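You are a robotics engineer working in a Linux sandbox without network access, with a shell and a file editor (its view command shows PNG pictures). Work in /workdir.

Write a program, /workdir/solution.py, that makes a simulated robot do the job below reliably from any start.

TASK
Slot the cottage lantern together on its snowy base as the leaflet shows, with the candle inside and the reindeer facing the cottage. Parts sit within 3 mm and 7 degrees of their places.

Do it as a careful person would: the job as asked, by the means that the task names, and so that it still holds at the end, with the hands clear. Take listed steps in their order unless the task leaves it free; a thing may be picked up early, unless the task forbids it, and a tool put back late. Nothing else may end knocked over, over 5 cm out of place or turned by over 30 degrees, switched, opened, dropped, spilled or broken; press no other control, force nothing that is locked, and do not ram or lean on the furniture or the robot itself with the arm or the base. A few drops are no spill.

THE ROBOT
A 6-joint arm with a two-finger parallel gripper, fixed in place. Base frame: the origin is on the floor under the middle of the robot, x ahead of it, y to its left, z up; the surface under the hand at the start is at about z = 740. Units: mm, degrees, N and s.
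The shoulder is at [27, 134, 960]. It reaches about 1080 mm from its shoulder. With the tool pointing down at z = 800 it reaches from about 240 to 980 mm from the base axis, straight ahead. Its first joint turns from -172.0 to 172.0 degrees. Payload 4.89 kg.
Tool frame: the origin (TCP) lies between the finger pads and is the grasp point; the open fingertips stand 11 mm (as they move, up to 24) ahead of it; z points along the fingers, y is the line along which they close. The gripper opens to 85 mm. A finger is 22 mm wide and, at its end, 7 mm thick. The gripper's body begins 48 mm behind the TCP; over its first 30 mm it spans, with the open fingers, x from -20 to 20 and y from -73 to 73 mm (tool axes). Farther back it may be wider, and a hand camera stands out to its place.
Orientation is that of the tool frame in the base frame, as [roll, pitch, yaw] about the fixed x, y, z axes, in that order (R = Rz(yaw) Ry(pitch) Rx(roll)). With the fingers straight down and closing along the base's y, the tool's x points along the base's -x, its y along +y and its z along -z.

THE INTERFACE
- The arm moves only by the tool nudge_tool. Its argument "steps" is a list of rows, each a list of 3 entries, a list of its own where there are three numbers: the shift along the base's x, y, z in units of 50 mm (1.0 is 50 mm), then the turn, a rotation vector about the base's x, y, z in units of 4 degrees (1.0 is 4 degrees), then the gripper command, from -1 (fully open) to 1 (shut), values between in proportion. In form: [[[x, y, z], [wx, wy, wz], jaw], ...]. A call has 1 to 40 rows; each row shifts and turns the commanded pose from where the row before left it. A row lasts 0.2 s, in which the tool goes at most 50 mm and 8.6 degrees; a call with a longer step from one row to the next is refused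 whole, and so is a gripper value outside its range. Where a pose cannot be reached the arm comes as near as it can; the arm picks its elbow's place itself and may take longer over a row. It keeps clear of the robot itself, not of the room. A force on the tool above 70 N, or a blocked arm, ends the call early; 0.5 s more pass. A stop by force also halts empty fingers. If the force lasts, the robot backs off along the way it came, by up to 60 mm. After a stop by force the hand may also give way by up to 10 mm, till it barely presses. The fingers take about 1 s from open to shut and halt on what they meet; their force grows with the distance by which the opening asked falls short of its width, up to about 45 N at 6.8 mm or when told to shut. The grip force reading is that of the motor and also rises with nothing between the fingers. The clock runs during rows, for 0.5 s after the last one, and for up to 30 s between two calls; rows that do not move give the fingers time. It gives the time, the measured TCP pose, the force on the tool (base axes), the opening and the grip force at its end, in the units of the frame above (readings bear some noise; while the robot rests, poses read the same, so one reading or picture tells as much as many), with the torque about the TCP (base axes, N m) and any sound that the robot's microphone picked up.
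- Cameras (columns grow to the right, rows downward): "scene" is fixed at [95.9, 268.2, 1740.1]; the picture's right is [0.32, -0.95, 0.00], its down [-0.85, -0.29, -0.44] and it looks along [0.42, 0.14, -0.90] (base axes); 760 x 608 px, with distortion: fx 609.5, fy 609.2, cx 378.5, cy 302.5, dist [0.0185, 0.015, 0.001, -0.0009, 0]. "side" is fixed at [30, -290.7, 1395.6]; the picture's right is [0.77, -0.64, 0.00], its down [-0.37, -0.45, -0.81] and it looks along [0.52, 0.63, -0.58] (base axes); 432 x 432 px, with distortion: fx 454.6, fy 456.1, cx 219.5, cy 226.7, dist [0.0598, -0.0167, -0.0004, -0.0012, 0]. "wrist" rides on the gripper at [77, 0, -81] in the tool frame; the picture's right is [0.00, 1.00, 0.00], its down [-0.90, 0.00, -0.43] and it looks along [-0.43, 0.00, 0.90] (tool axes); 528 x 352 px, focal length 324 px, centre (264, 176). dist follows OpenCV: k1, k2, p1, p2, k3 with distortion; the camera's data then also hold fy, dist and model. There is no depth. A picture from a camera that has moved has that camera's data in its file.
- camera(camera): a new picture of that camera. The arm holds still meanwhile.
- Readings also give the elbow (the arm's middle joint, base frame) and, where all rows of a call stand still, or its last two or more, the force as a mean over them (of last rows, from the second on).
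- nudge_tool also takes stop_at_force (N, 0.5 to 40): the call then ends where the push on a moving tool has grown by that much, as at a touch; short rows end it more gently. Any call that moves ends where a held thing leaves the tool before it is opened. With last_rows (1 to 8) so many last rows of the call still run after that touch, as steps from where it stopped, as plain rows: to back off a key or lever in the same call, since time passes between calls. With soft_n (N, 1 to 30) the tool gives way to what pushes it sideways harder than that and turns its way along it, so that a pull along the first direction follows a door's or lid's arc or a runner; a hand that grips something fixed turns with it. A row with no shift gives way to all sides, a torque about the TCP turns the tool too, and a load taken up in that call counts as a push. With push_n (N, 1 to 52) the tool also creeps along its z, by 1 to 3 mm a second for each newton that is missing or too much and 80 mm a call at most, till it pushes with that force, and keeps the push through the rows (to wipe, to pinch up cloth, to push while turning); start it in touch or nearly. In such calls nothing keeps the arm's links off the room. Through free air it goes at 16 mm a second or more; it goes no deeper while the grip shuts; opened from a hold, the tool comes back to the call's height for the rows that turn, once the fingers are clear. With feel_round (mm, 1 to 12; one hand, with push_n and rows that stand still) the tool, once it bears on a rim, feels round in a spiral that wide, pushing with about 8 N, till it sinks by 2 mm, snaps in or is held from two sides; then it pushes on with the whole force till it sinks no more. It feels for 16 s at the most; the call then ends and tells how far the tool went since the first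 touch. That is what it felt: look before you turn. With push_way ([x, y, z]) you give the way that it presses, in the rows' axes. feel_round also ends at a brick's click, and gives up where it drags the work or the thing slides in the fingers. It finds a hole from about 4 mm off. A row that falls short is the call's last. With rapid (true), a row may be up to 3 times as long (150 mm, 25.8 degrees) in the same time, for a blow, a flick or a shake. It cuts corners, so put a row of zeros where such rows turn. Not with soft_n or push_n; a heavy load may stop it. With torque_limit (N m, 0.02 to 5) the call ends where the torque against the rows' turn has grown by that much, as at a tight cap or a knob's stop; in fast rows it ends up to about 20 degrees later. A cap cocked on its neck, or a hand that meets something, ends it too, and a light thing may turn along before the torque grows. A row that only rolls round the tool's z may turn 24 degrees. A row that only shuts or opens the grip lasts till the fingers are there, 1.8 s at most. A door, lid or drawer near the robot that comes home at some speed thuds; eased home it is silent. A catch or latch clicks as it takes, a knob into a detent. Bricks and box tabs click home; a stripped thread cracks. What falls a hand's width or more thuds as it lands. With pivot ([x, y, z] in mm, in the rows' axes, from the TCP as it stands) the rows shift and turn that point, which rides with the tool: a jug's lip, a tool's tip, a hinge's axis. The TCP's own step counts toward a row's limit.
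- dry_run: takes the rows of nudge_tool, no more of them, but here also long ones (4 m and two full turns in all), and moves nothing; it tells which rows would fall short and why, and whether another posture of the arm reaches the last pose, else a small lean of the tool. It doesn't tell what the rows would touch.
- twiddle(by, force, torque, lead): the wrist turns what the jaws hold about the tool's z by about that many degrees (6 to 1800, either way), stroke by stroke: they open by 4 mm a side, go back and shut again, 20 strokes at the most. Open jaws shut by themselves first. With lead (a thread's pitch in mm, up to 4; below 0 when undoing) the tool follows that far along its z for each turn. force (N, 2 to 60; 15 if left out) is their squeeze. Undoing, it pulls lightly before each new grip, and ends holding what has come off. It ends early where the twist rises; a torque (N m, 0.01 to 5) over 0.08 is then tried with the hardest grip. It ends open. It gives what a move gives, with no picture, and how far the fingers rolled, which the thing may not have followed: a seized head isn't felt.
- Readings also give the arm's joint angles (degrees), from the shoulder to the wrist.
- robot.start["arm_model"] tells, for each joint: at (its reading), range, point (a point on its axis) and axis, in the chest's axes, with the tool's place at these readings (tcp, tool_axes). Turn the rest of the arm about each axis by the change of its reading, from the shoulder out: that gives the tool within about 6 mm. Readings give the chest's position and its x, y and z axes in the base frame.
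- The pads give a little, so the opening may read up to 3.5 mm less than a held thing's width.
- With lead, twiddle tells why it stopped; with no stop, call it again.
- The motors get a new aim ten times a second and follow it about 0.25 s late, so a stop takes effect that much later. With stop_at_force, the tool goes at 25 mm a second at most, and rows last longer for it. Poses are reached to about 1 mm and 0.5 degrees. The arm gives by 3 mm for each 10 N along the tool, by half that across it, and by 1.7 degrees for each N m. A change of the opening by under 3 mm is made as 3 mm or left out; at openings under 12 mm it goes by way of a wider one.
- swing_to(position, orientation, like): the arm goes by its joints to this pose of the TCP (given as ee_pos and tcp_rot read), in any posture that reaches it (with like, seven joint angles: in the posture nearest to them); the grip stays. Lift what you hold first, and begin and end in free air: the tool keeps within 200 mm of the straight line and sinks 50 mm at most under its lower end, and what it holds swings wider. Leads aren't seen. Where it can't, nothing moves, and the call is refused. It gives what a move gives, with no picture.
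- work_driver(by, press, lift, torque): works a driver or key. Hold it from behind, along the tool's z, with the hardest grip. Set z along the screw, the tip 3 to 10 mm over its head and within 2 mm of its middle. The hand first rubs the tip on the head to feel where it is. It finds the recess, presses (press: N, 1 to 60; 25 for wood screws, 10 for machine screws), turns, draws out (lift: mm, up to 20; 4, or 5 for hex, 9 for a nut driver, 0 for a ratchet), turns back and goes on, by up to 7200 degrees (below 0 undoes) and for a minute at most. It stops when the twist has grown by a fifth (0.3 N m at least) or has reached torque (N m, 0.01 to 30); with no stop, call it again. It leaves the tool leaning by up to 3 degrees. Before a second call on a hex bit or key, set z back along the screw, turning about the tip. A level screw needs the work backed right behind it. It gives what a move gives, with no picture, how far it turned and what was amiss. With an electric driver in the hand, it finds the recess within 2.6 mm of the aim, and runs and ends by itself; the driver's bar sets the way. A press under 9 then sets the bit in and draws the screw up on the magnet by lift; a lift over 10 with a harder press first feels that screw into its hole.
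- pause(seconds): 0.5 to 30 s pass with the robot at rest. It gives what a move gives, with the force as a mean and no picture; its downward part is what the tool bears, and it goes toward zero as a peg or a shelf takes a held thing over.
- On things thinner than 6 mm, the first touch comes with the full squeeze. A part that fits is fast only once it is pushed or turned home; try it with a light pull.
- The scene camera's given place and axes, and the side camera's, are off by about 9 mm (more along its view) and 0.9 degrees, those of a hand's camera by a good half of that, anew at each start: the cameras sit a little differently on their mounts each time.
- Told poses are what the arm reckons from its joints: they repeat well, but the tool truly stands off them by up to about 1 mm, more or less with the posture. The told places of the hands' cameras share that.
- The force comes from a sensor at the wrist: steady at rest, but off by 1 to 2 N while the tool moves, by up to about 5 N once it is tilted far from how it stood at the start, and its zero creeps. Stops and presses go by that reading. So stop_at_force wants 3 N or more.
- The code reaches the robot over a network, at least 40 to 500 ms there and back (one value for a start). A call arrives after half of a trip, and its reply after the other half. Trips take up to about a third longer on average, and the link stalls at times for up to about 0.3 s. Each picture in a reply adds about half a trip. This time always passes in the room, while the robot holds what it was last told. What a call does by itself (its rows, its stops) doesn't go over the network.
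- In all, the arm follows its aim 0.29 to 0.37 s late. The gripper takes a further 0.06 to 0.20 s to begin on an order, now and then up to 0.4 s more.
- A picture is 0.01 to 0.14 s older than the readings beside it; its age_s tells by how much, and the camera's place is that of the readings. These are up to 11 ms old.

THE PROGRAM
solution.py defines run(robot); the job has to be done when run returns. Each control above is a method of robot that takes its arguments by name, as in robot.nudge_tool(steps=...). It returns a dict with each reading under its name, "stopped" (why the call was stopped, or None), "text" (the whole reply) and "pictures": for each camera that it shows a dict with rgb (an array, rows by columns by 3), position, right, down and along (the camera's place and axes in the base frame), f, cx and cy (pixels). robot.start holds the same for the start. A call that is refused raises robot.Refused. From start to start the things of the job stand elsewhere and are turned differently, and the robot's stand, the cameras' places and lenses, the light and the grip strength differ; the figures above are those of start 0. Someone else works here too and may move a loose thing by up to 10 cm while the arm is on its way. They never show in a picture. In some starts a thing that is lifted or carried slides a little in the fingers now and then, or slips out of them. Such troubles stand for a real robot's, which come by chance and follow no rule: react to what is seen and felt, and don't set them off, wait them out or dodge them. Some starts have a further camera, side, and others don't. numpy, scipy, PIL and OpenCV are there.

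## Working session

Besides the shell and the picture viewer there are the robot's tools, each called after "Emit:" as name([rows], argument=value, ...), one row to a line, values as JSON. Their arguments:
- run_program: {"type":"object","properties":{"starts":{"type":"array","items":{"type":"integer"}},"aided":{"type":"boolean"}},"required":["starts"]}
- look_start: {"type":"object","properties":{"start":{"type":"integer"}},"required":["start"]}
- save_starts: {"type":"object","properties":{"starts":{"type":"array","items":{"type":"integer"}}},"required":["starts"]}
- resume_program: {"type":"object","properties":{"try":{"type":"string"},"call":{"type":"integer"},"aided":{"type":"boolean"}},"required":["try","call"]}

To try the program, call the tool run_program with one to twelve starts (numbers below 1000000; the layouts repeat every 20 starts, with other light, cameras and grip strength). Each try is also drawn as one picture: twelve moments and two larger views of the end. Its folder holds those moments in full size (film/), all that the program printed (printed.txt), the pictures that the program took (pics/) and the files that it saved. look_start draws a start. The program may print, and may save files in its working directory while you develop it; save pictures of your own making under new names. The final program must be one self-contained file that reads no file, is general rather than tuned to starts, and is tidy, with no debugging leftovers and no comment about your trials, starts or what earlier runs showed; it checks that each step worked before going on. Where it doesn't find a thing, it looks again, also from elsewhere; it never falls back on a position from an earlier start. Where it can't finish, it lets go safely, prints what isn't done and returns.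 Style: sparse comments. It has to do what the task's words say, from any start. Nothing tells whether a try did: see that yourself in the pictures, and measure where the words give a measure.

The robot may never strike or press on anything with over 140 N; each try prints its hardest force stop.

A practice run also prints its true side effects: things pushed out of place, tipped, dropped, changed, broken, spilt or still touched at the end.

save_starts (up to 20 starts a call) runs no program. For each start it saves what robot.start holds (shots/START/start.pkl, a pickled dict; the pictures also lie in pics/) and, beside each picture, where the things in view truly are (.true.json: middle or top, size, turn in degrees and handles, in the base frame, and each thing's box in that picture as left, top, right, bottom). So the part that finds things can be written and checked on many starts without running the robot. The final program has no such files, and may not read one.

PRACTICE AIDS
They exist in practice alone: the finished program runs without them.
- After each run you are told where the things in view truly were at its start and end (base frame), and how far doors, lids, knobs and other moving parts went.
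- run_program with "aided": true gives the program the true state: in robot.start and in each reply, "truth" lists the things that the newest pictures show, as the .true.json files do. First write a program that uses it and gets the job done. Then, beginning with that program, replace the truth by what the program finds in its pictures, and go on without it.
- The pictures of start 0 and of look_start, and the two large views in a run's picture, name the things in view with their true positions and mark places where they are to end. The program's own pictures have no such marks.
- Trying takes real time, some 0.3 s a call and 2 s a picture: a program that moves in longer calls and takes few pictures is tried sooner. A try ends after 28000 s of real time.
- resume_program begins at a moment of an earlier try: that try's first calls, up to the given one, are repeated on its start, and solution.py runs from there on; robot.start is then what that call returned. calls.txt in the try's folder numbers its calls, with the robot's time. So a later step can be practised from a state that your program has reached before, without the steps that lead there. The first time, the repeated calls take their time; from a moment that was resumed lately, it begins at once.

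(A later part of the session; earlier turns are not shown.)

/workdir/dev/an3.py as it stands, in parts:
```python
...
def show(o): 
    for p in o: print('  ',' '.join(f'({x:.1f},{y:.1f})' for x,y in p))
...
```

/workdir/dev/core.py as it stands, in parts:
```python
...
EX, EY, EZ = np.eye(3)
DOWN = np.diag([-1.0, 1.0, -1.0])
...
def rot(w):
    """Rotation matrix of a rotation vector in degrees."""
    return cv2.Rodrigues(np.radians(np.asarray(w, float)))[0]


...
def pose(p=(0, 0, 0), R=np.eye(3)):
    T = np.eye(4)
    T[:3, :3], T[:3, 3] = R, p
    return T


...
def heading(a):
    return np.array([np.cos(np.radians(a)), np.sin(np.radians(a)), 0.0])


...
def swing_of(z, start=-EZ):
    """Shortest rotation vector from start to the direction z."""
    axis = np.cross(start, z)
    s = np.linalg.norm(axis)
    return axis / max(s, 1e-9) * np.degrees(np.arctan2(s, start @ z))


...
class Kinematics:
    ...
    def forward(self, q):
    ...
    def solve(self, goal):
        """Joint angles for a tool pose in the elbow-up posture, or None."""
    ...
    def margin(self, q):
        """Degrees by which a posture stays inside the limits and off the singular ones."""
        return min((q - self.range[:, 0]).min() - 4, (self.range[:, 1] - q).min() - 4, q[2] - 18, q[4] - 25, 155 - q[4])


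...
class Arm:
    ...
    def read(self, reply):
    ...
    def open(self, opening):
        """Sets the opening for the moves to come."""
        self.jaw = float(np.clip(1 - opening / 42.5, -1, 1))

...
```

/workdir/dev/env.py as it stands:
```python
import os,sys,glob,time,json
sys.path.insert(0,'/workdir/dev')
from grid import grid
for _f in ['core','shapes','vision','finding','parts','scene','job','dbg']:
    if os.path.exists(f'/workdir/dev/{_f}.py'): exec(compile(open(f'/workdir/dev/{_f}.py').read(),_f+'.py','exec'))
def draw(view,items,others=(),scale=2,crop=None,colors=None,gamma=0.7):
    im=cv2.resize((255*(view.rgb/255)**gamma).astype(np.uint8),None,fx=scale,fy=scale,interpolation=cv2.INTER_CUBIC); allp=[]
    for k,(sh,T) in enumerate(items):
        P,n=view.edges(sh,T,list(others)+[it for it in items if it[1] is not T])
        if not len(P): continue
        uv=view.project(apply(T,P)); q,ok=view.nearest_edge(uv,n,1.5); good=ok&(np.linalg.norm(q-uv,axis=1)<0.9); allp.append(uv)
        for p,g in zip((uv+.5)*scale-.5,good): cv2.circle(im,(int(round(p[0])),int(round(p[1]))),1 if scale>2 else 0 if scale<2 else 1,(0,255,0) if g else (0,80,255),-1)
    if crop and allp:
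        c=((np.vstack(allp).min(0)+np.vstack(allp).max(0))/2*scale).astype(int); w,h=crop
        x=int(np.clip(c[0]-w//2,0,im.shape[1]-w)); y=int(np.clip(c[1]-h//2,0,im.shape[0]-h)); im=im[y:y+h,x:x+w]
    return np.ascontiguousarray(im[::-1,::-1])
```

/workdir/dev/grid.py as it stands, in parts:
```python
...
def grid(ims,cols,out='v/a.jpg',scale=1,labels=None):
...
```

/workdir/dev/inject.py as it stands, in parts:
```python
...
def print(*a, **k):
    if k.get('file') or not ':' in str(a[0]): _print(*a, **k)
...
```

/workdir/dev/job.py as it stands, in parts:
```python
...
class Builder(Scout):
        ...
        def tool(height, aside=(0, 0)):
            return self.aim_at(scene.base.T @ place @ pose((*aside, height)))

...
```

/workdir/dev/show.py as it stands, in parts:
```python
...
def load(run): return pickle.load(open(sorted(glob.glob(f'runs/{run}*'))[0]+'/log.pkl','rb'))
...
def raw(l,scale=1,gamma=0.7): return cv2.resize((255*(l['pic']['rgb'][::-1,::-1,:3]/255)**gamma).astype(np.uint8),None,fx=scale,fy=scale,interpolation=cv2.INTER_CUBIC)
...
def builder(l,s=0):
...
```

```bash
cd /workdir; for s in 3 4; do echo == $s; grep -v 'rack\|base guess\|close\|  base \|  cal\|^#[0-9]* [0-9]*s $' runs/015_start$s/log.txt | sed 's/#[0-9]* [0-9]*s #/#/g' | grep -E 'TROUBLE|INJECT|FAILED|spot|found|rest|down|missed|short|near|^[a-z]' | cut -c1-190; done
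```

```text
== 3
mount [ 3.3  0.2 -7.1 -0.5  0.2 -0.1] base [660.8 194.6 755.6   0.    0.  -59.7]
#14 70s #15 74s   spot [606.  588.  747.6] candle 0.00/0 dormer roof 0.93/993 chimney roof 0.00/0
  found dormer roof [602.9 600.3 758.7   0.1   0.1  35. ] 0 ('err', array([-0.1,  0.3,  0.2]), 0)
#17 114s #18 118s   spot [495.  432.  747.6] candle 0.35/313 chimney roof 0.90/943
  found chimney roof [502.9 430.7 753.4  -2.5  -8.6  30.5] 9 ('err', array([-0.1, -0.3,  0.7]), 9)
#20 159s #21 164s   spot [510.  -99.  747.6] candle 0.93/264
  found candle [ 510.7 -101.   739.8    0.3   -0.4  -34.8] 1 ('err', array([-0.5, -0. , -0.3]), 0)
candle
  near [ 0.2 -0.1  0.  -0.3 -0.  -0. ] tilt 1 grip 36 False [ 0.   0.  39.1]
door gable
  near [-0.1  0.2 -0.2  0.1  0.1  0. ] tilt 0 grip 4 False [ 0.   0.  60.4]
window gable
  near [-0.1  0.3 -0.   0.3  0.1  0. ] tilt 0 grip 4 False [ 0.   0.  60.4]
INJECT window gable 6 23
TROUBLE window gable it slipped out of the fingers
#35 299s #36 303s   spot [717.  489.  747.6] window gable 0.81/1624
  found window gable [742.9 473.  761.9  44.8 -44.4 -81.3] 57 ('err', array([-0.8, -0.3,  0.2]), 57)
  near [ 0.  -0.3 -0.3  0.1 -0.   0.1] tilt 7 grip 68.4 True [ 0.  18.8 67.9]
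  rest [625.2 -18.5 766.5   0.    0.   30. ] tool tilt 50
  down [ 0.2 -0.  -0.6 -0.4  0.   0.1] [ 0.2 -0.2 -1.6] True
#44 382s #45 386s   spot [609.   24.  747.6] window gable 0.86/1547
  found window gable [617.6  -6.  756.3 -87.  -23.4  23.8] 89 ('err', array([-0.1, -0.3, -0.1]), 90)
  near [-0.3 -0.2 -0.2  0.  -0.  -0.1] tilt 30 grip 56.4 True [ 0.  21.5 79.9]
  rest [ 625.2  -18.5  766.5   -0.    -0.  -150. ] tool tilt 60
  down [ 1.1  0.6  0.8  0.2 -0.1  0. ] [0.2 0.3 2.3] True
#53 465s #54 470s   spot [642.  -63.  747.6] window gable 0.85/1572
  found window gable [622.9 -33.6 772.7  91.5  15.2  44.4] 90 ('err', array([-0.8, -0.2, -0.1]), 90)
  near [ 0.1 -0.6  0.3 -0.2  0.1  0.2] tilt 35 grip 56.4 True [ 0.  21.5 79.9]
  rest [625.2 -18.5 766.5   0.    0.  -30. ] tool tilt 60
  down [-0.6 -0.2 -0.6 -0.   0.  -0. ] [1.4 1.4 0.5] True
#62 557s #63 560s   spot [612.  -63.  747.6] window gable 0.87/1583
  found window gable [ 616.8  -32.8  757.2  -28.9 -110.1  110.4] 90 ('err', array([-0.8,  0.4,  0.3]), 90)
  near [ 0.1 -0.1 -0.1  0.1  0.   0.5] tilt 30 grip 56.4 True [ 0.  21.5 79.9]
  rest [ 625.2  -18.5  766.5   -0.    -0.  -150. ] tool tilt 60
  down [-0.   1.1  0.4  0.4  0.1 -0.2] [-0.1 -0.5  1.8] True
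FAILED window gable
left wall
right wall
dormer roof
chimney roof
tabbed fir half
  near [ 0.1  0.2 -0.1  0.1 -0.   0. ] tilt 0 grip 4 False [ 0.   0.  42.4]
INJECT tabbed fir half 8 12
TROUBLE tabbed fir half it slipped out of the fingers
#71 661s #72 665s   spot [726.   69.  747.6] tabbed fir half 0.86/809
  found tabbed fir half [717.2  84.2 746.5  71.1  26.6  19.8] 75 ('err', array([-1.1,  0.5,  0.7]), 75)
  near [-0.1  0.4  0.   0.5  0.3 -0.5] tilt 26 grip 34 True [ 0.  23.7 63.1]
  missed True 0.0 [ 0.7  0.5 -0.8  0.   0.   0.1]
TROUBLE tabbed fir half the fingers didn't get hold of it
#78 724s #79 728s   spot [732.   72.  747.6] tabbed fir half 0.83/803
  found tabbed fir half [740.9  93.1 744.9  74.7 -12.1  -9.6] 76 ('err', array([-0.2, -0.3, -0. ]), 76)
  near [ 0.3 -0.4 -0.3  0.5  0.2  0.2] tilt 25 grip 34 True [ 0.  23.7 63.1]
  missed True 0.0 [-1.2 -0.1 -1.3 -0.2 -0.2 -0.1]
TROUBLE tabbed fir half the fingers didn't get hold of it
#93 817s #94 821s   spot [738.   78.  747.6] tabbed fir half 0.83/815
  found tabbed fir half [ 737.1   98.8  744.5  -10.   107.2 -137.3] 76 ('err', array([-1. , -0.4,  0.3]), 76)
  near [-0.  -0.1 -0.1  0.3  0.3 -0.2] tilt 26 grip 34 True [ 0.  23.7 63.1]
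  missed True 0.0 [ 0.3  1.2 -2.8 -0.1 -0.2 -0.3]
TROUBLE tabbed fir half the fingers didn't get hold of it
FAILED tabbed fir half
pointed fir half
reindeer
  near [ 0.1  0.1 -0.1 -0.  -0.1 -0.3] tilt 0 grip 4 False [-6.   0.  34.4]
left fence
#105 933s #106 936s   spot [651.  -66.  747.6] left fence 0.48/454
  spot [685.5 -37.6 747.6] left fence 0.00/0
  spot [685.5 -37.6 792.6] left fence 0.42/423
  spot [685.5 -37.6 832.6] left fence 0.00/0
#116 1012s #117 1015s   spot [651.  -66.  747.6] left fence 0.41/400
#119 1042s #120 1048s   spot [636.  309.  747.6] left fence 0.00/0
#122 1074s #123 1077s   spot [690.  516.  747.6] left fence 0.42/414
#125 1105s #126 1111s   spot [570.  495.  747.6] left fence 0.00/0
TROUBLE left fence it wasn't found
#136 1176s #137 1180s   spot [651.  -66.  747.6] left fence 0.00/0
#139 1207s #140 1212s   spot [717.  420.  747.6] left fence 0.48/404
#142 1239s #143 1244s   spot [699.   57.  747.6] left fence 0.24/580
#145 1271s #146 1274s   spot [630.  309.  747.6] left fence 0.00/0
TROUBLE left fence it wasn't found
#156 1330s #157 1335s   spot [654.  -69.  747.6] left fence 0.43/390
#159 1360s #160 1364s   spot [633.  312.  747.6] left fence 0.35/419
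#162 1392s #163 1398s   spot [690.   54.  747.6] left fence 0.32/558
#165 1426s #166 1430s   spot [705.  546.  747.6] left fence 0.45/400
#168 1457s #169 1461s   spot [687.  621.  747.6] left fence 0.36/492
#171 1487s #172 1491s   spot [564.  372.  747.6] left fence 0.00/0
TROUBLE left fence it wasn't found
#182 1556s #183 1559s   spot [651.  -63.  747.6] left fence 0.40/481
#185 1587s #186 1591s   spot [636.  312.  747.6] left fence 0.32/625
#188 1617s #189 1621s   spot [690.  516.  747.6] left fence 0.00/0
#191 1649s #192 1654s   spot [570.  498.  747.6] left fence 0.25/411
#202 1717s #203 1721s   spot [651.  -66.  747.6] left fence 0.36/387
#205 1749s #206 1752s   spot [717.  417.  747.6] left fence 0.53/399
#208 1780s #209 1786s   spot [627.  309.  747.6] left fence 0.00/0
#211 1813s #212 1817s   spot [531.  378.  747.6] left fence 0.00/0
TROUBLE left fence it wasn't found
FAILED left fence
right fence
  near [ 0.1 -0.2 -0.3 -0.   0.1 -0.1] tilt 14 grip 47 False [ 0.   2.5 27.3]
INJECT right fence 12 22
TROUBLE right fence it slipped out of the fingers
#216 1875s #217 1879s   spot [634.8  78.6 747.6] right fence 0.00/0
  spot [634.8  78.6 792.6] right fence 0.00/0
  spot [634.8  78.6 832.6] right fence 0.00/0
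#227 1949s #228 1953s   spot [651.  -72.  747.6] left fence 0.43/372 right fence 0.43/372
#230 1992s #231 1998s   spot [660.   45.  747.6] left fence 0.29/629 right fence 0.29/629
#233 2038s #234 2041s   spot [636.  312.  747.6] left fence 0.53/406 right fence 0.53/406
#236 2080s #237 2086s   spot [684.  498.  747.6] left fence 0.52/508 right fence 0.52/508
#239 2125s #240 2129s   spot [714.  555.  747.6] left fence 0.38/426 right fence 0.38/426
#242 2168s #243 2173s   spot [687.  621.  747.6] left fence 0.34/548 right fence 0.34/548
TROUBLE right fence it wasn't found
#253 2250s #254 2255s   spot [651.  -66.  747.6] left fence 0.47/382 right fence 0.47/382
#256 2294s #257 2299s   spot [630.  309.  747.6] left fence 0.38/409 right fence 0.38/409
#259 2339s #260 2342s   spot [693.  522.  747.6] left fence 0.00/0 right fence 0.00/0
#262 2381s #263 2384s   spot [573.  501.  747.6] left fence 0.31/571 right fence 0.31/571
TROUBLE right fence it wasn't found
#273 2460s #274 2465s   spot [651.  -69.  747.6] left fence 0.42/409 right fence 0.42/409
#276 2503s #277 2507s   spot [663.   54.  747.6] left fence 0.00/0 right fence 0.00/0
#279 2546s #280 2551s   spot [717.  420.  747.6] left fence 0.48/393 right fence 0.48/393
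#282 2590s #283 2594s   spot [627.  309.  747.6] left fence 0.00/0 right fence 0.00/0
#285 2635s #286 2640s   spot [531.  378.  747.6] left fence 0.40/362 right fence 0.40/362
#296 2711s #297 2716s   spot [651.  -72.  747.6] left fence 0.00/0 right fence 0.00/0
#299 2755s #300 2759s   spot [663.   45.  747.6] left fence 0.30/607 right fence 0.30/607
#302 2798s #303 2802s   spot [630.  309.  747.6] left fence 0.00/0 right fence 0.00/0
#305 2843s #306 2849s   spot [684.  501.  747.6] left fence 0.47/419 right fence 0.47/419
#308 2888s #309 2891s   spot [687.  621.  747.6] left fence 0.33/467 right fence 0.33/467
TROUBLE right fence it wasn't found
FAILED right fence
== 4
mount [ 1.  -0.3 10.1  0.4  0.2 -0.3] base [434.5 372.9 756.4   0.    0.  -30.2]
#14 90s #15 94s   spot [411.  732.  748.4] candle 0.00/0 dormer roof 0.87/1003 chimney roof 0.69/991
  found dormer roof [395.6 730.9 759.8  -0.1   0.2  88.4] 0 ('err', array([-0.4,  0.9,  1.3]), 0)
#17 136s #18 141s   spot [414.  591.  748.4] candle 0.00/0 chimney roof 0.93/963
  found chimney roof [ 393.6  591.   759.3    0.5    0.2 -150.6] 0 ('err', array([-1.4, -0.1,  0.8]), 0)
#20 184s #21 188s   spot [363.   57.  748.4] candle 0.94/270
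  found candle [ 363.2   54.9  740.3    0.5    0.3 -139.5] 0 ('err', array([ 0. , -0.2,  0.3]), 0)
candle
  near [ 0.2 -0.   0.1 -0.4 -0.2 -0. ] tilt 15 grip 36 False [ 4.9  0.  41.7]
door gable
  near [-0.2  0.3 -0.1  0.1  0.1  0.1] tilt 0 grip 4 False [ 0.   0.  60.4]
INJECT door gable 11 23
TROUBLE door gable it slipped out of the fingers
#30 296s #31 302s   spot [441.  477.  748.4] door gable 0.86/1599
  found door gable [470.3 492.4 747.4 -47.6 -82.  105.9] 78 ('err', array([-0.8,  0.1,  0.8]), 78)
  near [-0.1 -0.1 -0.1 -0.3  0.  -0.1] tilt 29 grip 68.4 True [ 0.  18.8 67.9]
  rest [582.  480.  752.4   0.    0.    0. ] tool tilt 50
  down [-0.6  0.1 -0.4  0.1  0.1 -0. ] [ 1.8 -1.   0.8] True
#39 397s #40 403s   spot [573.  420.  748.4] door gable 0.88/1487
  found door gable [ 581.7  465.6  742.9   -0.1 -126.6  127.2] 90 ('err', array([-0.6,  0.3,  1.1]), 90)
TROUBLE door gable no grip reaches it
TROUBLE door gable no grip reaches it
TROUBLE door gable no grip reaches it
FAILED door gable
window gable
  near [-0.   0.2 -0.   0.1  0.   0. ] tilt 15 grip 4 False [ 3.2  0.  60. ]
left wall
right wall
dormer roof
chimney roof
tabbed fir half
  near [-0.1  0.2 -0.1  0.2  0.   0.1] tilt 0 grip 4 False [ 0.   0.  42.4]
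INJECT tabbed fir half 2 17
TROUBLE tabbed fir half it slipped out of the fingers
#60 573s #61 580s   spot [603.  168.  748.4] tabbed fir half 0.95/783
  found tabbed fir half [587.5 183.  782.   48.3  59.4 -72.3] 71 ('err', array([ 0.2, -0.3,  0.8]), 71)
  near [ 0.1  0.   0.  -0.  -0.   0.2] tilt 26 grip 4 False [ 8.8  0.  54.8]
pointed fir half
  near [-0.2  0.2 -0.1  0.1  0.1  0.4] tilt 2 grip 4 False [18.   0.  66.4]
reindeer
  near [ 0.1  0.3 -0.2  0.  -0.  -0.1] tilt 0 grip 4 False [-6.   0.  34.4]
INJECT reindeer 11 23
TROUBLE reindeer it slipped out of the fingers
#75 854s #76 862s   spot [480.  249.  748.4] reindeer 0.37/704
  spot [591.   99.  748.4] reindeer 0.00/0
  spot [531.   78.  748.4] reindeer 0.48/288
  spot [512.8 200.5 748.4] reindeer 0.44/534
  spot [512.8 200.5 793.4] reindeer 0.00/0
  spot [512.8 200.5 833.4] reindeer 0.00/0
#85 939s #86 943s   spot [486.  246.  748.4] reindeer 0.39/716
#88 973s #89 977s   spot [504.  393.  748.4] reindeer 0.38/601
#91 1006s #92 1011s   spot [438.  525.  748.4] reindeer 0.20/795
#94 1039s #95 1044s   spot [402.  378.  748.4] reindeer 0.00/0
#97 1076s #98 1081s   spot [594.   96.  748.4] reindeer 0.00/0
#100 1111s #101 1117s   spot [564.  579.  748.4] reindeer 0.00/0
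#103 1150s #104 1154s   spot [705.  126.  748.4] reindeer 0.31/710
#106 1183s #107 1188s   spot [531.  729.  748.4] reindeer 0.30/528
TROUBLE reindeer it wasn't found
#117 1257s #118 1263s   spot [480.  249.  748.4] reindeer 0.39/702
#120 1293s #121 1299s   spot [537.  720.  748.4] reindeer 0.35/361
#123 1326s #124 1331s   spot [504.  393.  748.4] reindeer 0.36/629
#126 1362s #127 1368s   spot [426.  465.  748.4] reindeer 0.50/532
#129 1400s #130 1404s   spot [594.   93.  748.4] reindeer 0.49/447
TROUBLE reindeer it wasn't found
#140 1476s #141 1483s   spot [480.  249.  748.4] reindeer 0.34/738
#143 1513s #144 1519s   spot [426.  453.  748.4] reindeer 0.51/415
#146 1551s #147 1556s   spot [504.  396.  748.4] reindeer 0.44/443
#149 1586s #150 1591s   spot [528.  708.  748.4] reindeer 0.37/431
#152 1620s #153 1628s   spot [405.  795.  748.4] reindeer 0.43/642
#155 1659s #156 1666s   spot [594.   96.  748.4] reindeer 0.52/491
#165 1729s #166 1734s   spot [486.  246.  748.4] reindeer 0.37/691
#168 1764s #169 1769s   spot [504.  393.  748.4] reindeer 0.32/705
#171 1800s #172 1806s   spot [441.  525.  748.4] reindeer 0.25/809
#174 1839s #175 1844s   spot [564.  582.  748.4] reindeer 0.00/0
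#177 1874s #178 1881s   spot [399.  378.  748.4] reindeer 0.00/0
#180 1914s #181 1919s   spot [594.   93.  748.4] reindeer 0.49/475
#183 1951s #184 1955s   spot [531.  726.  748.4] reindeer 0.29/678
#186 1990s #187 1994s   spot [714.  126.  748.4] reindeer 0.00/0
TROUBLE reindeer it wasn't found
FAILED reindeer
left fence
  near [ 0.  -0.  -0.  -0.2 -0.   0.2] tilt 15 grip 47 False [ 0.   2.5 30.3]
INJECT left fence 5 21
TROUBLE left fence it slipped out of the fingers
#191 2056s #192 2061s   spot [477.  249.  748.4] left fence 0.00/0
  spot [525.  141.  748.4] left fence 0.00/0
  spot [454.2 231.1 748.4] left fence 0.44/520
  spot [454.2 231.1 793.4] left fence 0.00/0
  spot [454.2 231.1 833.4] left fence 0.00/0
#202 2147s #203 2152s   spot [480.  249.  748.4] reindeer 0.41/725 left fence 0.00/0
#205 2195s #206 2199s   spot [540.  729.  748.4] reindeer 0.00/0 left fence 0.51/214
#208 2241s #209 2246s   spot [504.  393.  748.4] reindeer 0.40/621 left fence 0.41/517
#211 2287s #212 2291s   spot [576.    9.  748.4] reindeer 0.00/0 left fence 0.90/821
  found left fence [571.2   3.8 757.2  86.8 -25.4 -25.9] 89 ('err', array([0.3, 0.1, 0.3]), 90)
#214 2333s #215 2338s   spot [429.  465.  748.4] reindeer 0.45/549
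#217 2368s #218 2373s   spot [594.   93.  748.4] reindeer 0.54/558
  near [-0.4  0.8  0.2 -0.1  0.1 -0.5] tilt 1 grip 47 True [ 0.  20.4 16. ]
  rest [465.2 174.5 758.2  90.    0.    0. ] tool tilt 0
  down [ 0.8 -1.2 -0.1 -0.1 -0.2  0.1] [1.1 1.6 0.8] True
  near [-0.6  1.1  0.1 -0.2  0.2 -0.9] tilt 1 grip 47 True [ 0.  20.4 16. ]
  rest [457.3 160.7 758.2  52.4  90.7  90.7] tool tilt 1
  down [ 0.3 -1.3  0.3 -0.1  0.2  0. ] [0.7 1.4 1.2] True
  near [ 0.  -0.1  0.  -0.4  0.1  0.2] tilt 0 grip 47 True [ 0.  20.4 16. ]
  rest [457.3 160.7 758.2  52.4  90.7  90.7] tool tilt 1
  down [ 0.1 -1.2  0.5  0.  -0.1  0.2] [1.6 1.3 0.8] True
  near [-0.1  0.3 -0.1  0.2  0.1  0.3] tilt 0 grip 47 True [ 0.  20.4 16. ]
  rest [457.3 160.7 758.2  52.4  90.7  90.7] tool tilt 0
  down [-0.5 -1.1  0.2 -0.1  0.2 -0.1] [0.5 1.2 0.7] True
  near [-0.3  0.2 -0.1 -0.2  0.1  0.1] tilt 0 grip 47 True [ 0.  20.4 16. ]
  rest [457.3 169.9 758.2  80.9  46.7  46.7] tool tilt 0
  down [-0.6 -1.2 -0.3  0.  -0.   0.3] [0.9 1.3 1.4] True
  near [-0.5  0.8 -0.5  0.3 -0.  -0.2] tilt 0 grip 47 True [ 0.  20.4 16. ]
  rest [465.2 174.5 758.2  90.    0.    0. ] tool tilt 0
  down [ 0.  -1.1 -0.2  0.1  0.2 -0.2] [1.  1.1 0.9] True
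  near [-0.3  0.4  0.1 -0.1  0.  -0.3] tilt 1 grip 47 True [ 0.  20.4 16. ]
  rest [465.2 174.5 758.2  90.    0.    0. ] tool tilt 0
  down [ 0.  -1.3  0.3  0.1 -0.2 -0.1] [1.5 1.  1. ] True
FAILED left fence
right fence
  near [ 0.   0.2 -0.   0.4 -0.  -0.2] tilt 15 grip 47 False [ 0.   2.5 30.3]
```

```bash
cd /workdir; grep -n -A32 'INJECT window gable' runs/015_start3/log.txt | cut -c1-200; python3 dev/show.py 015_start3 "[36,38,39,40,41,42,43,47,48]" raw
```

```text
47:INJECT window gable 6 23
48-TROUBLE window gable it slipped out of the fingers
49-#34 295s #35 299s #36 303s   spot [717.  489.  747.6] window gable 0.81/1624
50-  found window gable [742.9 473.  761.9  44.8 -44.4 -81.3] 57 ('err', array([-0.8, -0.3,  0.2]), 57)
51-#37 326s   sight 0.82 564 [-0.1  0.  -0.1 -0.1  0.  -0.1]
52-#38 333s   alone 0.86
53-  near [ 0.  -0.3 -0.3  0.1 -0.   0.1] tilt 7 grip 68.4 True [ 0.  18.8 67.9]
54-  grip 68.3 force [ 0.6 -1.   2. ] err [ 0.  -0.  -0.6 -0.1  0.2 -0.1]
55-#39 342s   load 0.8 0.8 353 [-0.1 -0.2 -0.   0.2 -0.1 -0.2]
56-  rest [625.2 -18.5 766.5   0.    0.   30. ] tool tilt 50
57-#40 350s   load 0.81 0.81 346 [-0.   0.1  0.1  0.   0.1  0. ]
58-  down [ 0.2 -0.  -0.6 -0.4  0.   0.1] [ 0.2 -0.2 -1.6] True
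59-#41 370s   sight 0.2 581 [ 6.7  6.5 -0.1 -0.3 -0.1  0.4]
60-#42 374s   sight 0.23 1124 [ 6.8  6.8 -0.5  0.  -0.1  1.6]
61-#43 377s #44 382s #45 386s   spot [609.   24.  747.6] window gable 0.86/1547
62-  found window gable [617.6  -6.  756.3 -87.  -23.4  23.8] 89 ('err', array([-0.1, -0.3, -0.1]), 90)
63-#46 409s   sight 0.81 574 [-0.4 -0.3  0.3 -0.7  0.   0.1]
64-#47 420s   alone 0.77
65-  near [-0.3 -0.2 -0.2  0.  -0.  -0.1] tilt 30 grip 56.4 True [ 0.  21.5 79.9]
66-  grip 56.8 force [-0.3 -0.3 -0.8] err [-0.3  0.2 -0.7  0.1  0.1  0.1]
67-#48 429s   load 0.81 0.81 337 [ 0.4 -0.2 -0.6  0.  -0.1 -0.3]
68-  rest [ 625.2  -18.5  766.5   -0.    -0.  -150. ] tool tilt 60
69-#49 434s   load 0.84 0.84 333 [ 0.4  0.  -0.6  0.   0.1 -0.1]
70-  down [ 1.1  0.6  0.8  0.2 -0.1  0. ] [0.2 0.3 2.3] True
71-#50 454s   sight 0.18 593 [ 8.6  6.8 -0.1  1.  -0.3  3.4]
72-#51 459s   sight 0.22 1144 [ 0.2  7.7  2.   0.1 -0.7 -3.2]
73-#52 461s #53 465s #54 470s   spot [642.  -63.  747.6] window gable 0.85/1572
74-  found window gable [622.9 -33.6 772.7  91.5  15.2  44.4] 90 ('err', array([-0.8, -0.2, -0.1]), 90)
75-#55 496s   sight 0.86 575 [ 0.1  0.1 -0.1  0.2 -0.2 -0.7]
76-#56 502s   alone 0.87
77-  near [ 0.1 -0.6  0.3 -0.2  0.1  0.2] tilt 35 grip 56.4 True [ 0.  21.5 79.9]
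78-  grip 56.8 force [ 0.2 -1.   0.5] err [-0.   0.   0.1 -0.2  0.2  0. ]
79-#57 511s   load 0.88 0.88 524 [ 0.6 -0.3  0.1 -0.   0.2  0.1]
```

View /workdir/v/a.jpg

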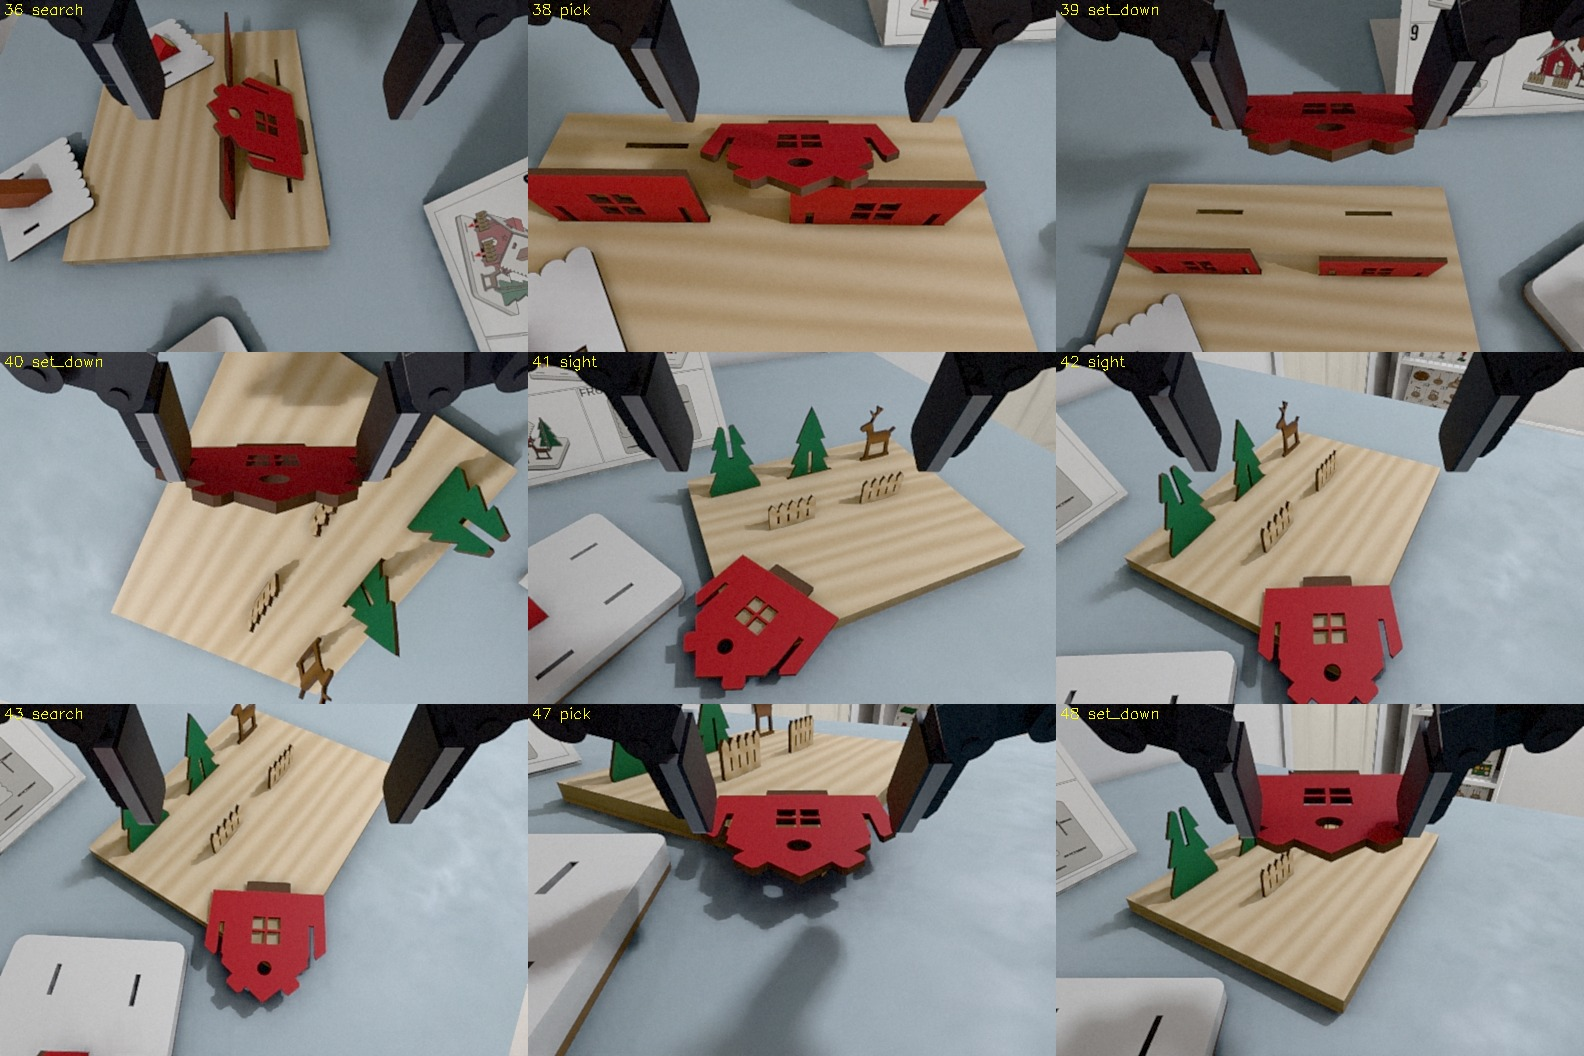

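```bash
cd /workdir; for s in 11 13; do echo == $s; grep -v 'rack\|base guess\|close\|  base \|  cal\|^#[0-9]* [0-9]*s $' runs/015_start$s/log.txt | sed 's/#[0-9]* [0-9]*s #/#/g' | grep -E 'TROUBLE|INJECT|FAILED|found|rest|down|missed|short|near|^[a-z]' | cut -c1-150; done | grep -v 'roof\|wall$' | awk 'NR<135'
```

```text
== 11
mount [-1.9 -1.5 -3.8 -0.6 -0.5 -0. ] base [516.2 319.9 755.9   0.    0.  -22.1]
  found candle [342.7  16.5 739.8  -0.4  -0.8 163.4] 1 ('err', array([-0.4,  0.3, -0.2]), 0)
candle
  near [ 0.1 -0.2 -0.  -0.1  0.1 -0. ] tilt 15 grip 36 False [ 4.9  0.  41.7]
door gable
  near [ 0.2 -0.2  0.3  0.1  0.  -0.2] tilt 0 grip 4 False [ 0.   0.  60.4]
INJECT door gable 2 20
TROUBLE door gable it slipped out of the fingers
  found door gable [590.9 549.5 762.9  44.3 -36.8 -73.6] 53 ('err', array([-0.7,  0.6,  0.6]), 53)
  near [-0.1 -0.6 -0.2 -0.   0.   0.1] tilt 3 grip 56.4 True [ 0.  21.1 83.8]
  rest [762.   48.  751.9   0.    0.  120. ] tool tilt 50
  down [-0.9 -0.1  0.7 -0.3  0.  -0.2] [-1.  -1.4  0.7] True
  found door gable [772.9  53.4 742.3 -80.5  46.9 -46.6] 90 ('err', array([-0.3,  1. ,  0.5]), 90)
TROUBLE door gable no grip reaches it
TROUBLE door gable no grip reaches it
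TROUBLE door gable no grip reaches it
FAILED door gable
window gable
  near [ 0.2 -0.4  0.5  0.  -0.1 -0.4] tilt 0 grip 4 False [ 0.   0.  60.4]
INJECT window gable 22 24
TROUBLE window gable it slipped out of the fingers
  found window gable [ 529.7  450.1  745.   -12.6 -103.   130.1] 77 ('err', array([-0.1,  0.5, -0.4]), 76)
  near [ 0.  -0.3 -0.1 -0.1 -0.  -0. ] tilt 27 grip 56.4 True [ 0.  21.1 83.8]
  rest [690.  696.  751.9   0.    0.   90. ] tool tilt 50
  down [-0.  -0.5  1.2 -0.   0.1  0.1] [-0.4 -2.   0.4] True
  near [-0.1  0.1 -0.1  0.  -0.  -0.1] tilt 15 grip 4 False [ 3.2  0.  60. ]
tabbed fir half
  near [-0.  -0.   0.   0.   0.   0.2] tilt 0 grip 4 False [ 0.   0.  42.4]
INJECT tabbed fir half 15 18
TROUBLE tabbed fir half it slipped out of the fingers
  found tabbed fir half [588.3 295.7 767.2   0.   -0.  -30. ] 0 ('err', array([-0.7,  0.7, -0.3]), 0)
  near [-0.1 -0.2  0.1 -0.1  0.   0.1] tilt 0 grip 4 False [ 0.   0.  42.4]
pointed fir half
  near [ 0.1 -0.5  0.6  0.4 -0.1 -1.7] tilt 1 grip 4 False [18.   0.  66.4]
INJECT pointed fir half 15 41
TROUBLE pointed fir half it slipped out of the fingers
  found pointed fir half [644.  126.1 741.8  76.1  56.8  57. ] 90 ('err', array([-0.9,  0. ,  0. ]), 90)
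TROUBLE pointed fir half no grip reaches it
TROUBLE pointed fir half no grip reaches it
TROUBLE pointed fir half no grip reaches it
FAILED pointed fir half
reindeer
  near [ 0.1 -0.4  0.5  0.2 -0.1 -0.3] tilt 0 grip 4 False [-6.   0.  34.4]
INJECT reindeer 18 24
TROUBLE reindeer it slipped out of the fingers
  found reindeer [488.4 215.2 741.8 -82.5 -40.7  39.9] 89 ('err', array([0.1, 0.6, 0. ]), 90)
TROUBLE reindeer no grip reaches it
TROUBLE reindeer no grip reaches it
TROUBLE reindeer no grip reaches it
FAILED reindeer
left fence
  near [ 0.1 -0.3  0.1 -0.2  0.   0. ] tilt 15 grip 47 False [ 0.   2.5 30.3]
INJECT left fence 12 22
TROUBLE left fence it slipped out of the fingers
TROUBLE left fence it wasn't found
TROUBLE left fence it wasn't found
TROUBLE left fence it wasn't found
FAILED left fence
right fence
  near [ 0.  -0.2  0.1 -0.3 -0.   0. ] tilt 15 grip 47 False [ 0.   2.5 30.3]
INJECT right fence 15 22
TROUBLE right fence it slipped out of the fingers
  found right fence [524.5 125.7 756.8  45.8  96.9  96.9] 90 ('err', array([-0.5,  0.4, -0.2]), 90)
  near [-0.   0.3 -0.2 -0.4  0.4  0.8] tilt 1 grip 47 True [ 0.  20.4 16. ]
  rest [459.2  88.6 757.8  90.    0.    0. ] tool tilt 0
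  down [ 0.9 -1.1  0.6  0.1 -0.1  0.1] [-0.7 -0.6  1. ] True
  near [ 0.1 -0.3  0.  -0.2  0.1  0.4] tilt 1 grip 47 True [ 0.  20.4 16. ]
  rest [459.2  88.6 757.8  90.    0.    0. ] tool tilt 0
  down [ 0.3 -0.7  0.2  0.1  0.   0.4] [-0.4 -0.3  0.9] True
  near [ 0.1 -0.2 -0.  -0.3 -0.1  0.4] tilt 1 grip 47 True [ 0.  20.4 16. ]
  rest [459.2  88.6 757.8  90.    0.    0. ] tool tilt 0
  down [ 0.6 -0.8 -0.9  0.3  0.2  0.2] [-0.7 -0.3  1. ] True
  near [-0.4  0.9 -0.1 -0.6  0.  -0.2] tilt 0 grip 47 True [ 0.  20.4 16. ]
  rest [459.2  88.6 757.8  90.    0.    0. ] tool tilt 0
  down [ 0.3 -1.2 -0.5 -0.1  0.1  0.1] [-0.8 -0.3  0.7] True
  near [-0.  -0.2  0.1 -0.1  0.   0.4] tilt 1 grip 47 True [ 0.  20.4 16. ]
  rest [459.2  88.6 757.8  90.    0.    0. ] tool tilt 0
  down [-0.  -1.1 -0.3 -0.1 -0.2  0. ] [-0.6 -0.3  0.3] True
  near [ 0.2 -0.4 -0.  -0.   0.   0.5] tilt 1 grip 47 True [ 0.  20.4 16. ]
  rest [451.3  74.8 757.8  52.4  90.7  90.7] tool tilt 0
  down [ 0.1 -1.4 -0.3 -0.2 -0.3 -0.1] [-0.6 -0.5  0.6] True
  near [ 0.  -0.2  0.1 -0.8 -0.2 -0.4] tilt 0 grip 47 True [ 0.  20.4 16. ]
  rest [451.3  74.8 757.8  52.4  90.7  90.7] tool tilt 0
  down [-0.5 -1.   0.3 -0.2  0.2  0. ] [-0.5 -0.7  1.1] True
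FAILED right fence
== 13
mount [-4.5  0.6 -9.7 -0.3 -0.2  0.8] base [ 575.8  131.6  756.    -0.    -0.  -171.3]
  found candle [ 743.4 -211.3  739.9    0.2   -0.8   65.9] 1 ('err', array([ 0.2,  0.5, -0.1]), 0)
candle
  near [ 0.   0.2  0.  -0.   0.1  0. ] tilt 1 grip 36 False [ 0.   0.  39.1]
door gable
  near [-0.2  0.4 -0.3  0.   0.   0. ] tilt 0 grip 4 False [ 0.   0.  60.4]
INJECT door gable 22 26
TROUBLE door gable it slipped out of the fingers
  found door gable [613.4 188.4 762.2  -2.7 -92.6 150.9] 63 ('err', array([ 0.3, -0.3, -0.1]), 63)
  near [ 0.4 -0.4 -0.2 -0.  -0.1  0.1] tilt 13 grip 56.4 True [ 0.  21.1 83.8]
  rest [ 798. -132.  752.    0.    0.    0.] tool tilt 50
  down [-0.1 -0.3  1.   0.1  0.1 -0. ] [ 1.6 -1.9 -1.2] True
  near [ 0.1 -0.1 -0.1 -0.1 -0.   0.1] tilt 0 grip 4 False [ 0.   0.  60.4]
window gable
  near [ 0.   0.   0.1  0.1  0.  -0. ] tilt 0 grip 4 False [ 0.   0.  60.4]
INJECT window gable 28 30
TROUBLE window gable it slipped out of the fingers
  found window gable [ 619.7   81.   758.2   -7.8  124.1 -123.1] 90 ('err', array([-0.2,  0. , -0.1]), 91)
TROUBLE window gable no grip reaches it
TROUBLE window gable no grip reaches it
TROUBLE window gable no grip reaches it
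FAILED window gable
tabbed fir half
  near [-0.   0.1 -0.   0.1 -0.   0.1] tilt 0 grip 4 False [ 0.   0.  42.4]
INJECT tabbed fir half 7 27
TROUBLE tabbed fir half it slipped out of the fingers
  found tabbed fir half [625.1   8.7 769.9   0.9   1.5 -63.5] 2 ('err', array([ 0.6, -0.1, -0.7]), 1)
  near [-0.2 -0.4  0.5  0.2 -0.1  0. ] tilt 1 grip 4 False [ 0.   0.  42.4]
pointed fir half
  near [ 0.1 -0.1  0.1  0.1  0.   0.2] tilt 0 grip 4 False [18.   0.  66.4]
INJECT pointed fir half 16 18
TROUBLE pointed fir half it slipped out of the fingers
  found pointed fir half [ 486.8   70.9  758.7  -35.3  106.2 -104.4] 89 ('err', array([-0.1,  0.5,  0.2]), 91)
  near [ 0.3 -0.4  0.3 -0.   0.  -0.1] tilt 1 grip 46 True [ 0.  20.6 30. ]
  rest [513.1 -78.8 758.   29.6 110.4 110.4] tool tilt 1
  down [0.8 0.2 0.4 0.2 0.1 0.2] [ 0.2 -0.8  1.2] True
  near [-0.7 -0.9  0.4  0.2 -0.2 -0.4] tilt 0 grip 46 True [ 0.  20.6 30. ]
  rest [ 511.4 -148.8  758.    29.6  110.4  110.4] tool tilt 0
  down [ 0.5 -0.2 -0.3 -0.1  0.   0. ] [0.5 0.3 0.1] True
  near [-0.2 -0.3 -0.   0.3 -0.2 -0.5] tilt 1 grip 46 True [ 0.  20.6 30. ]
  rest [ 532.8 -133.   757.9   90.     0.     0. ] tool tilt 1
  down [-0.3 -0.3 -0.5 -0.2  0.3  0.2] [ 0.  -0.3  0.2] True
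  near [ 0.1 -0.6  0.5 -0.4 -0.  -0.1] tilt 0 grip 46 True [ 0.  20.6 30. ]
  rest [ 486.8 -179.   757.9   69.3   69.3   69.3] tool tilt 0
  down [ 0.2 -0.3 -0.1 -0.1 -0.3 -0.1] [ 0.4 -0.8  0.4] True
  near [-0.4 -0.4  0.3  0.3 -0.3 -0.2] tilt 1 grip 46 True [ 0.  20.6 30. ]
  rest [ 532.8 -133.   757.9   90.     0.     0. ] tool tilt 0
```

```bash
cd /workdir; cat > /tmp/v.py <<'E'
exec(open('/workdir/dev/show.py').read())
A=load('015_start3'); B=load('015_start4')
ims=[raw(A[i]) for i in (72,76,77,104,105,106,215,216,217)]+[raw(B[i]) for i in (74,75,76)]
grid(ims,3,labels=[str(i) for i in (72,76,77,104,105,106,215,216,217,74,75,76)])
for l,k in ((A[216],'fence'),(A[105],'fence'),(B[75],'reindeer'),(B[84],'reindeer')):
    print([(t['name'],t['centre'],t['tilt']) for t in l['truth'] if k in t['name']])
E
python3 /tmp/v.py
```

```text
[('picket fence', [685.0, -37.0, 764.0], 2), ('picket fence', [653.0, 15.0, 778.0], 90)]
[('picket fence', [686.0, -37.0, 764.0], 0), ('picket fence', [687.0, -137.0, 764.0], 0)]
[('reindeer', [466.0, 255.0, 763.0], 91)]
[('reindeer', [466.0, 255.0, 763.0], 91)]
```

View /workdir/v/a.jpg

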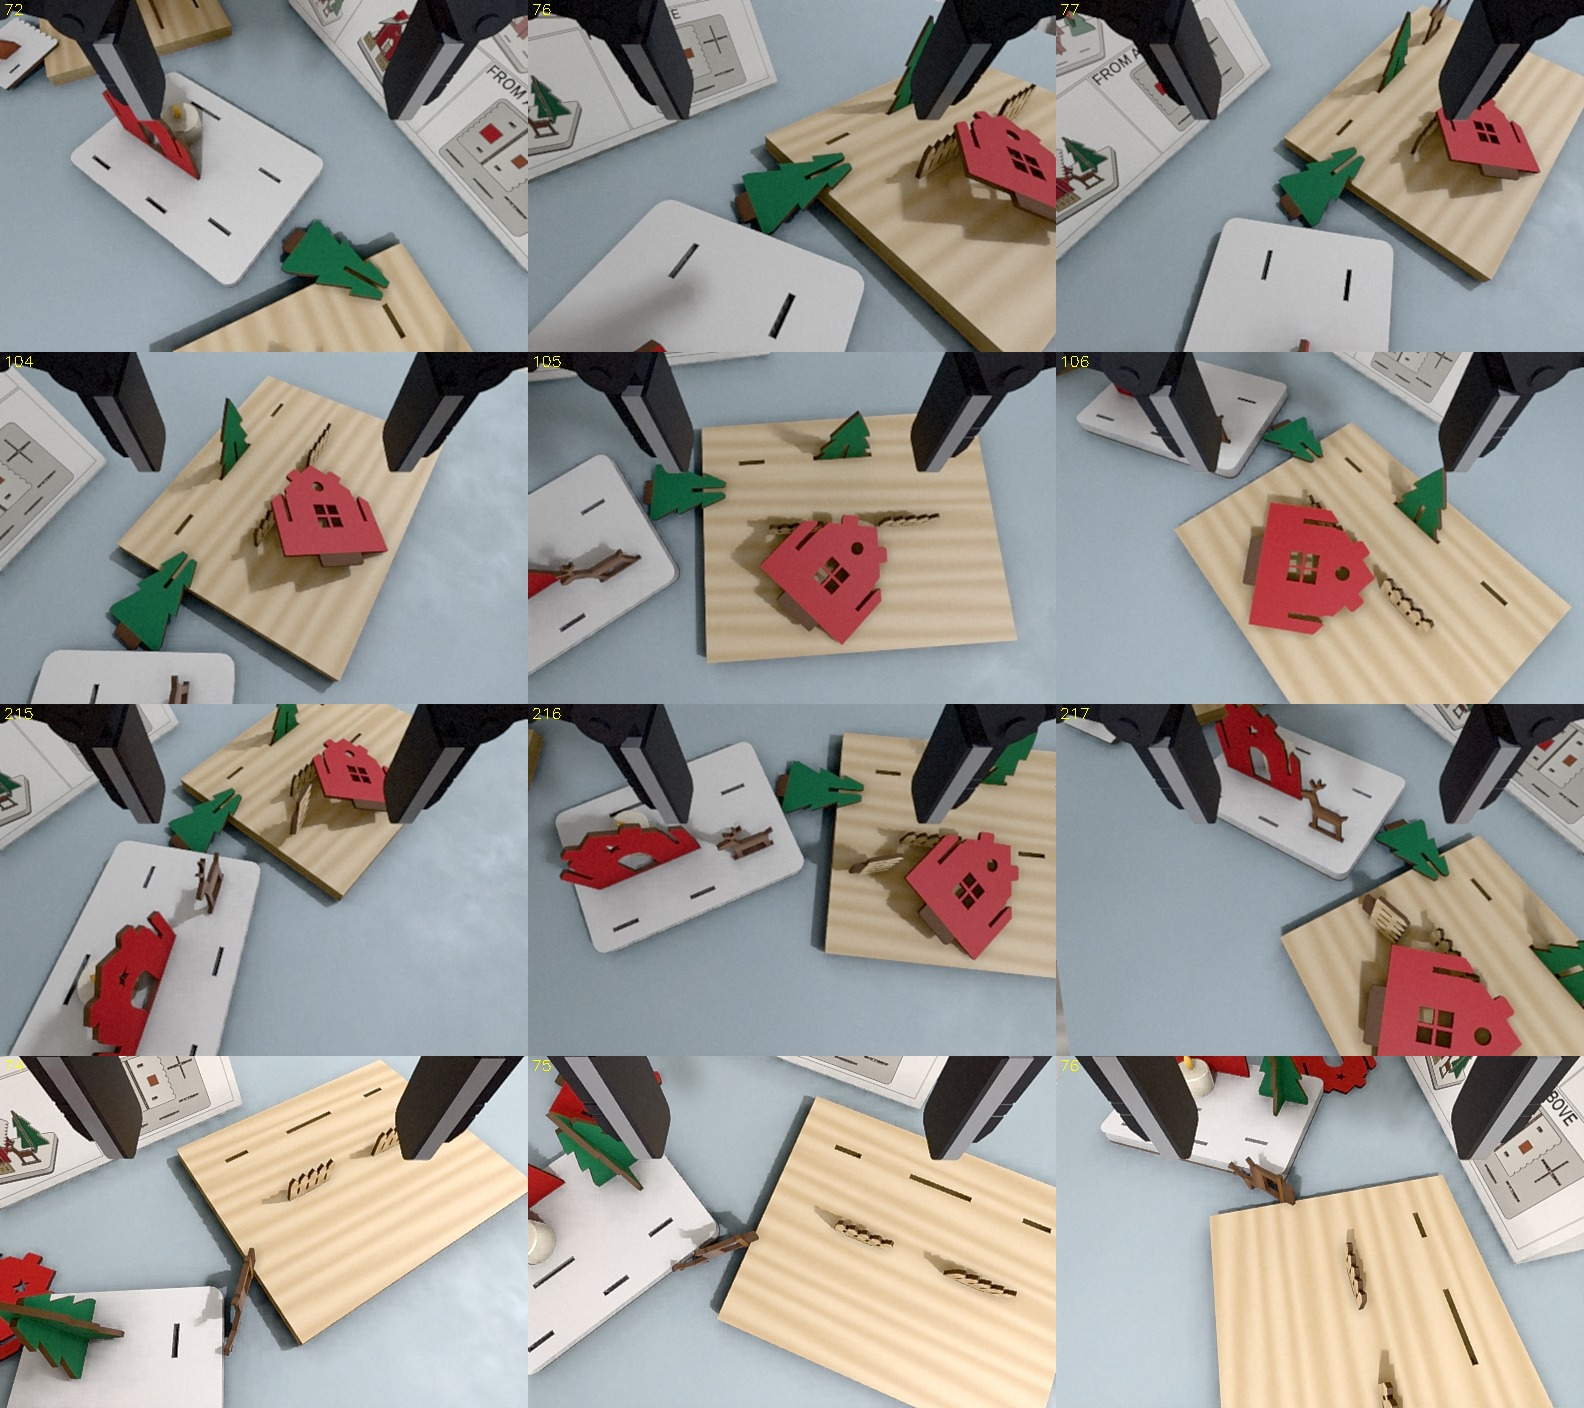

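```bash
cd /workdir; cat > /tmp/k.py <<'E'
exec(open('/workdir/dev/show.py').read())
j=builder(load('014_start11')[-1],11); k=j.arm.kin
print(k.points, k.axes, k.tool[:3,3], k.range)
for r in (400,550,700,850):
  for az in (0,45,90,135,180,-90):
    out=[]
    for tilt in (30,45,60):
        h=heading(az); z=np.sin(np.radians(tilt))*h-np.cos(np.radians(tilt))*EZ
        T=pose([r,134,790],rot(swing_of(z))@DOWN); q=k.solve(T)
        if q is None: out.append('none'); continue
        P=k.forward(q)[1]
        out.append('%4.0f %s'%(k.margin(q),np.round(P[3:,2]-740).astype(int)))
    print(r,az,*out,sep='  |  ')
E
python3 /tmp/k.py
```

```text
[[  60.    -0.1  959.9]
 [  30.   134.6  959.9]
 [ -15.1   -9.7 1378.2]
 [ 362.5   74.4 1314.8]
 [ 334.9  198.4 1314.8]
 [ 432.6  220.1 1214.9]] [[ 0.   0.   1. ]
 [-0.2  1.   0. ]
 [-0.2  1.   0. ]
 [ 0.2 -1.   0. ]
 [-1.  -0.2 -0. ]
 [ 0.  -0.  -1. ]] [ 432.8  220.1 1072.9] [[-170.  170.]
 [ -95.  112.]
 [   2.  164.]
 [ -66.  273.]
 [-170.  170.]
 [-175.  175.]]
400  |  0  |    -2 [210 210 173]  |    -4 [150 150 150]  |   -31 [ 84  84 121]
400  |  45  |    -3 [236 236 173]  |   -10 [203 203 150]  |   -14 [181 181 121]
400  |  90  |    11 [280 280 173]  |    12 [265 265 150]  |    16 [242 242 121]
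400  |  135  |    27 [303 303 173]  |    34 [287 287 150]  |    41 [255 255 121]
400  |  180  |    36 [310 310 173]  |    46 [292 292 150]  |    56 [258 258 121]
400  |  -90  |    24 [278 278 173]  |    25 [260 260 151]  |    16 [236 236 121]
550  |  0  |    20 [210 210 173]  |    16 [150 150 150]  |    11 [ 84  84 121]
550  |  45  |    21 [230 230 173]  |    16 [181 181 150]  |    10 [121 121 121]
550  |  90  |    35 [274 274 173]  |    23 [254 254 151]  |    13 [229 229 121]
550  |  135  |    48 [302 302 173]  |    42 [285 285 150]  |    38 [254 254 121]
550  |  180  |    61 [310 310 173]  |    65 [292 292 150]  |    56 [258 258 121]
550  |  -90  |    36 [273 273 173]  |    23 [252 252 151]  |    12 [226 226 121]
700  |  0  |    44 [210 210 173]  |    39 [151 151 150]  |    35 [ 84  84 121]
700  |  45  |    41 [227 227 173]  |    28 [175 175 150]  |    15 [109 109 121]
700  |  90  |    36 [271 271 173]  |    22 [247 247 151]  |    10 [220 220 121]
700  |  135  |    47 [301 301 173]  |    41 [284 284 150]  |    36 [253 253 121]
700  |  180  |    49 [310 310 173]  |    31 [292 292 150]  |     5 [258 258 121]
700  |  -90  |    36 [270 270 173]  |    22 [246 246 150]  |     9 [217 217 121]
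850  |  0  |    59 [210 210 173]  |    56 [150 150 150]  |    49 [ 84  84 121]
850  |  45  |    42 [226 226 173]  |    29 [172 172 150]  |    18 [104 104 121]
850  |  90  |    35 [268 268 173]  |    21 [242 242 150]  |     8 [212 212 121]
850  |  135  |    17 [300 300 173]  |  none  |  none
850  |  180  |  none  |  none  |  none
850  |  -90  |    35 [268 268 173]  |    21 [242 242 150]  |     8 [211 211 121]
```

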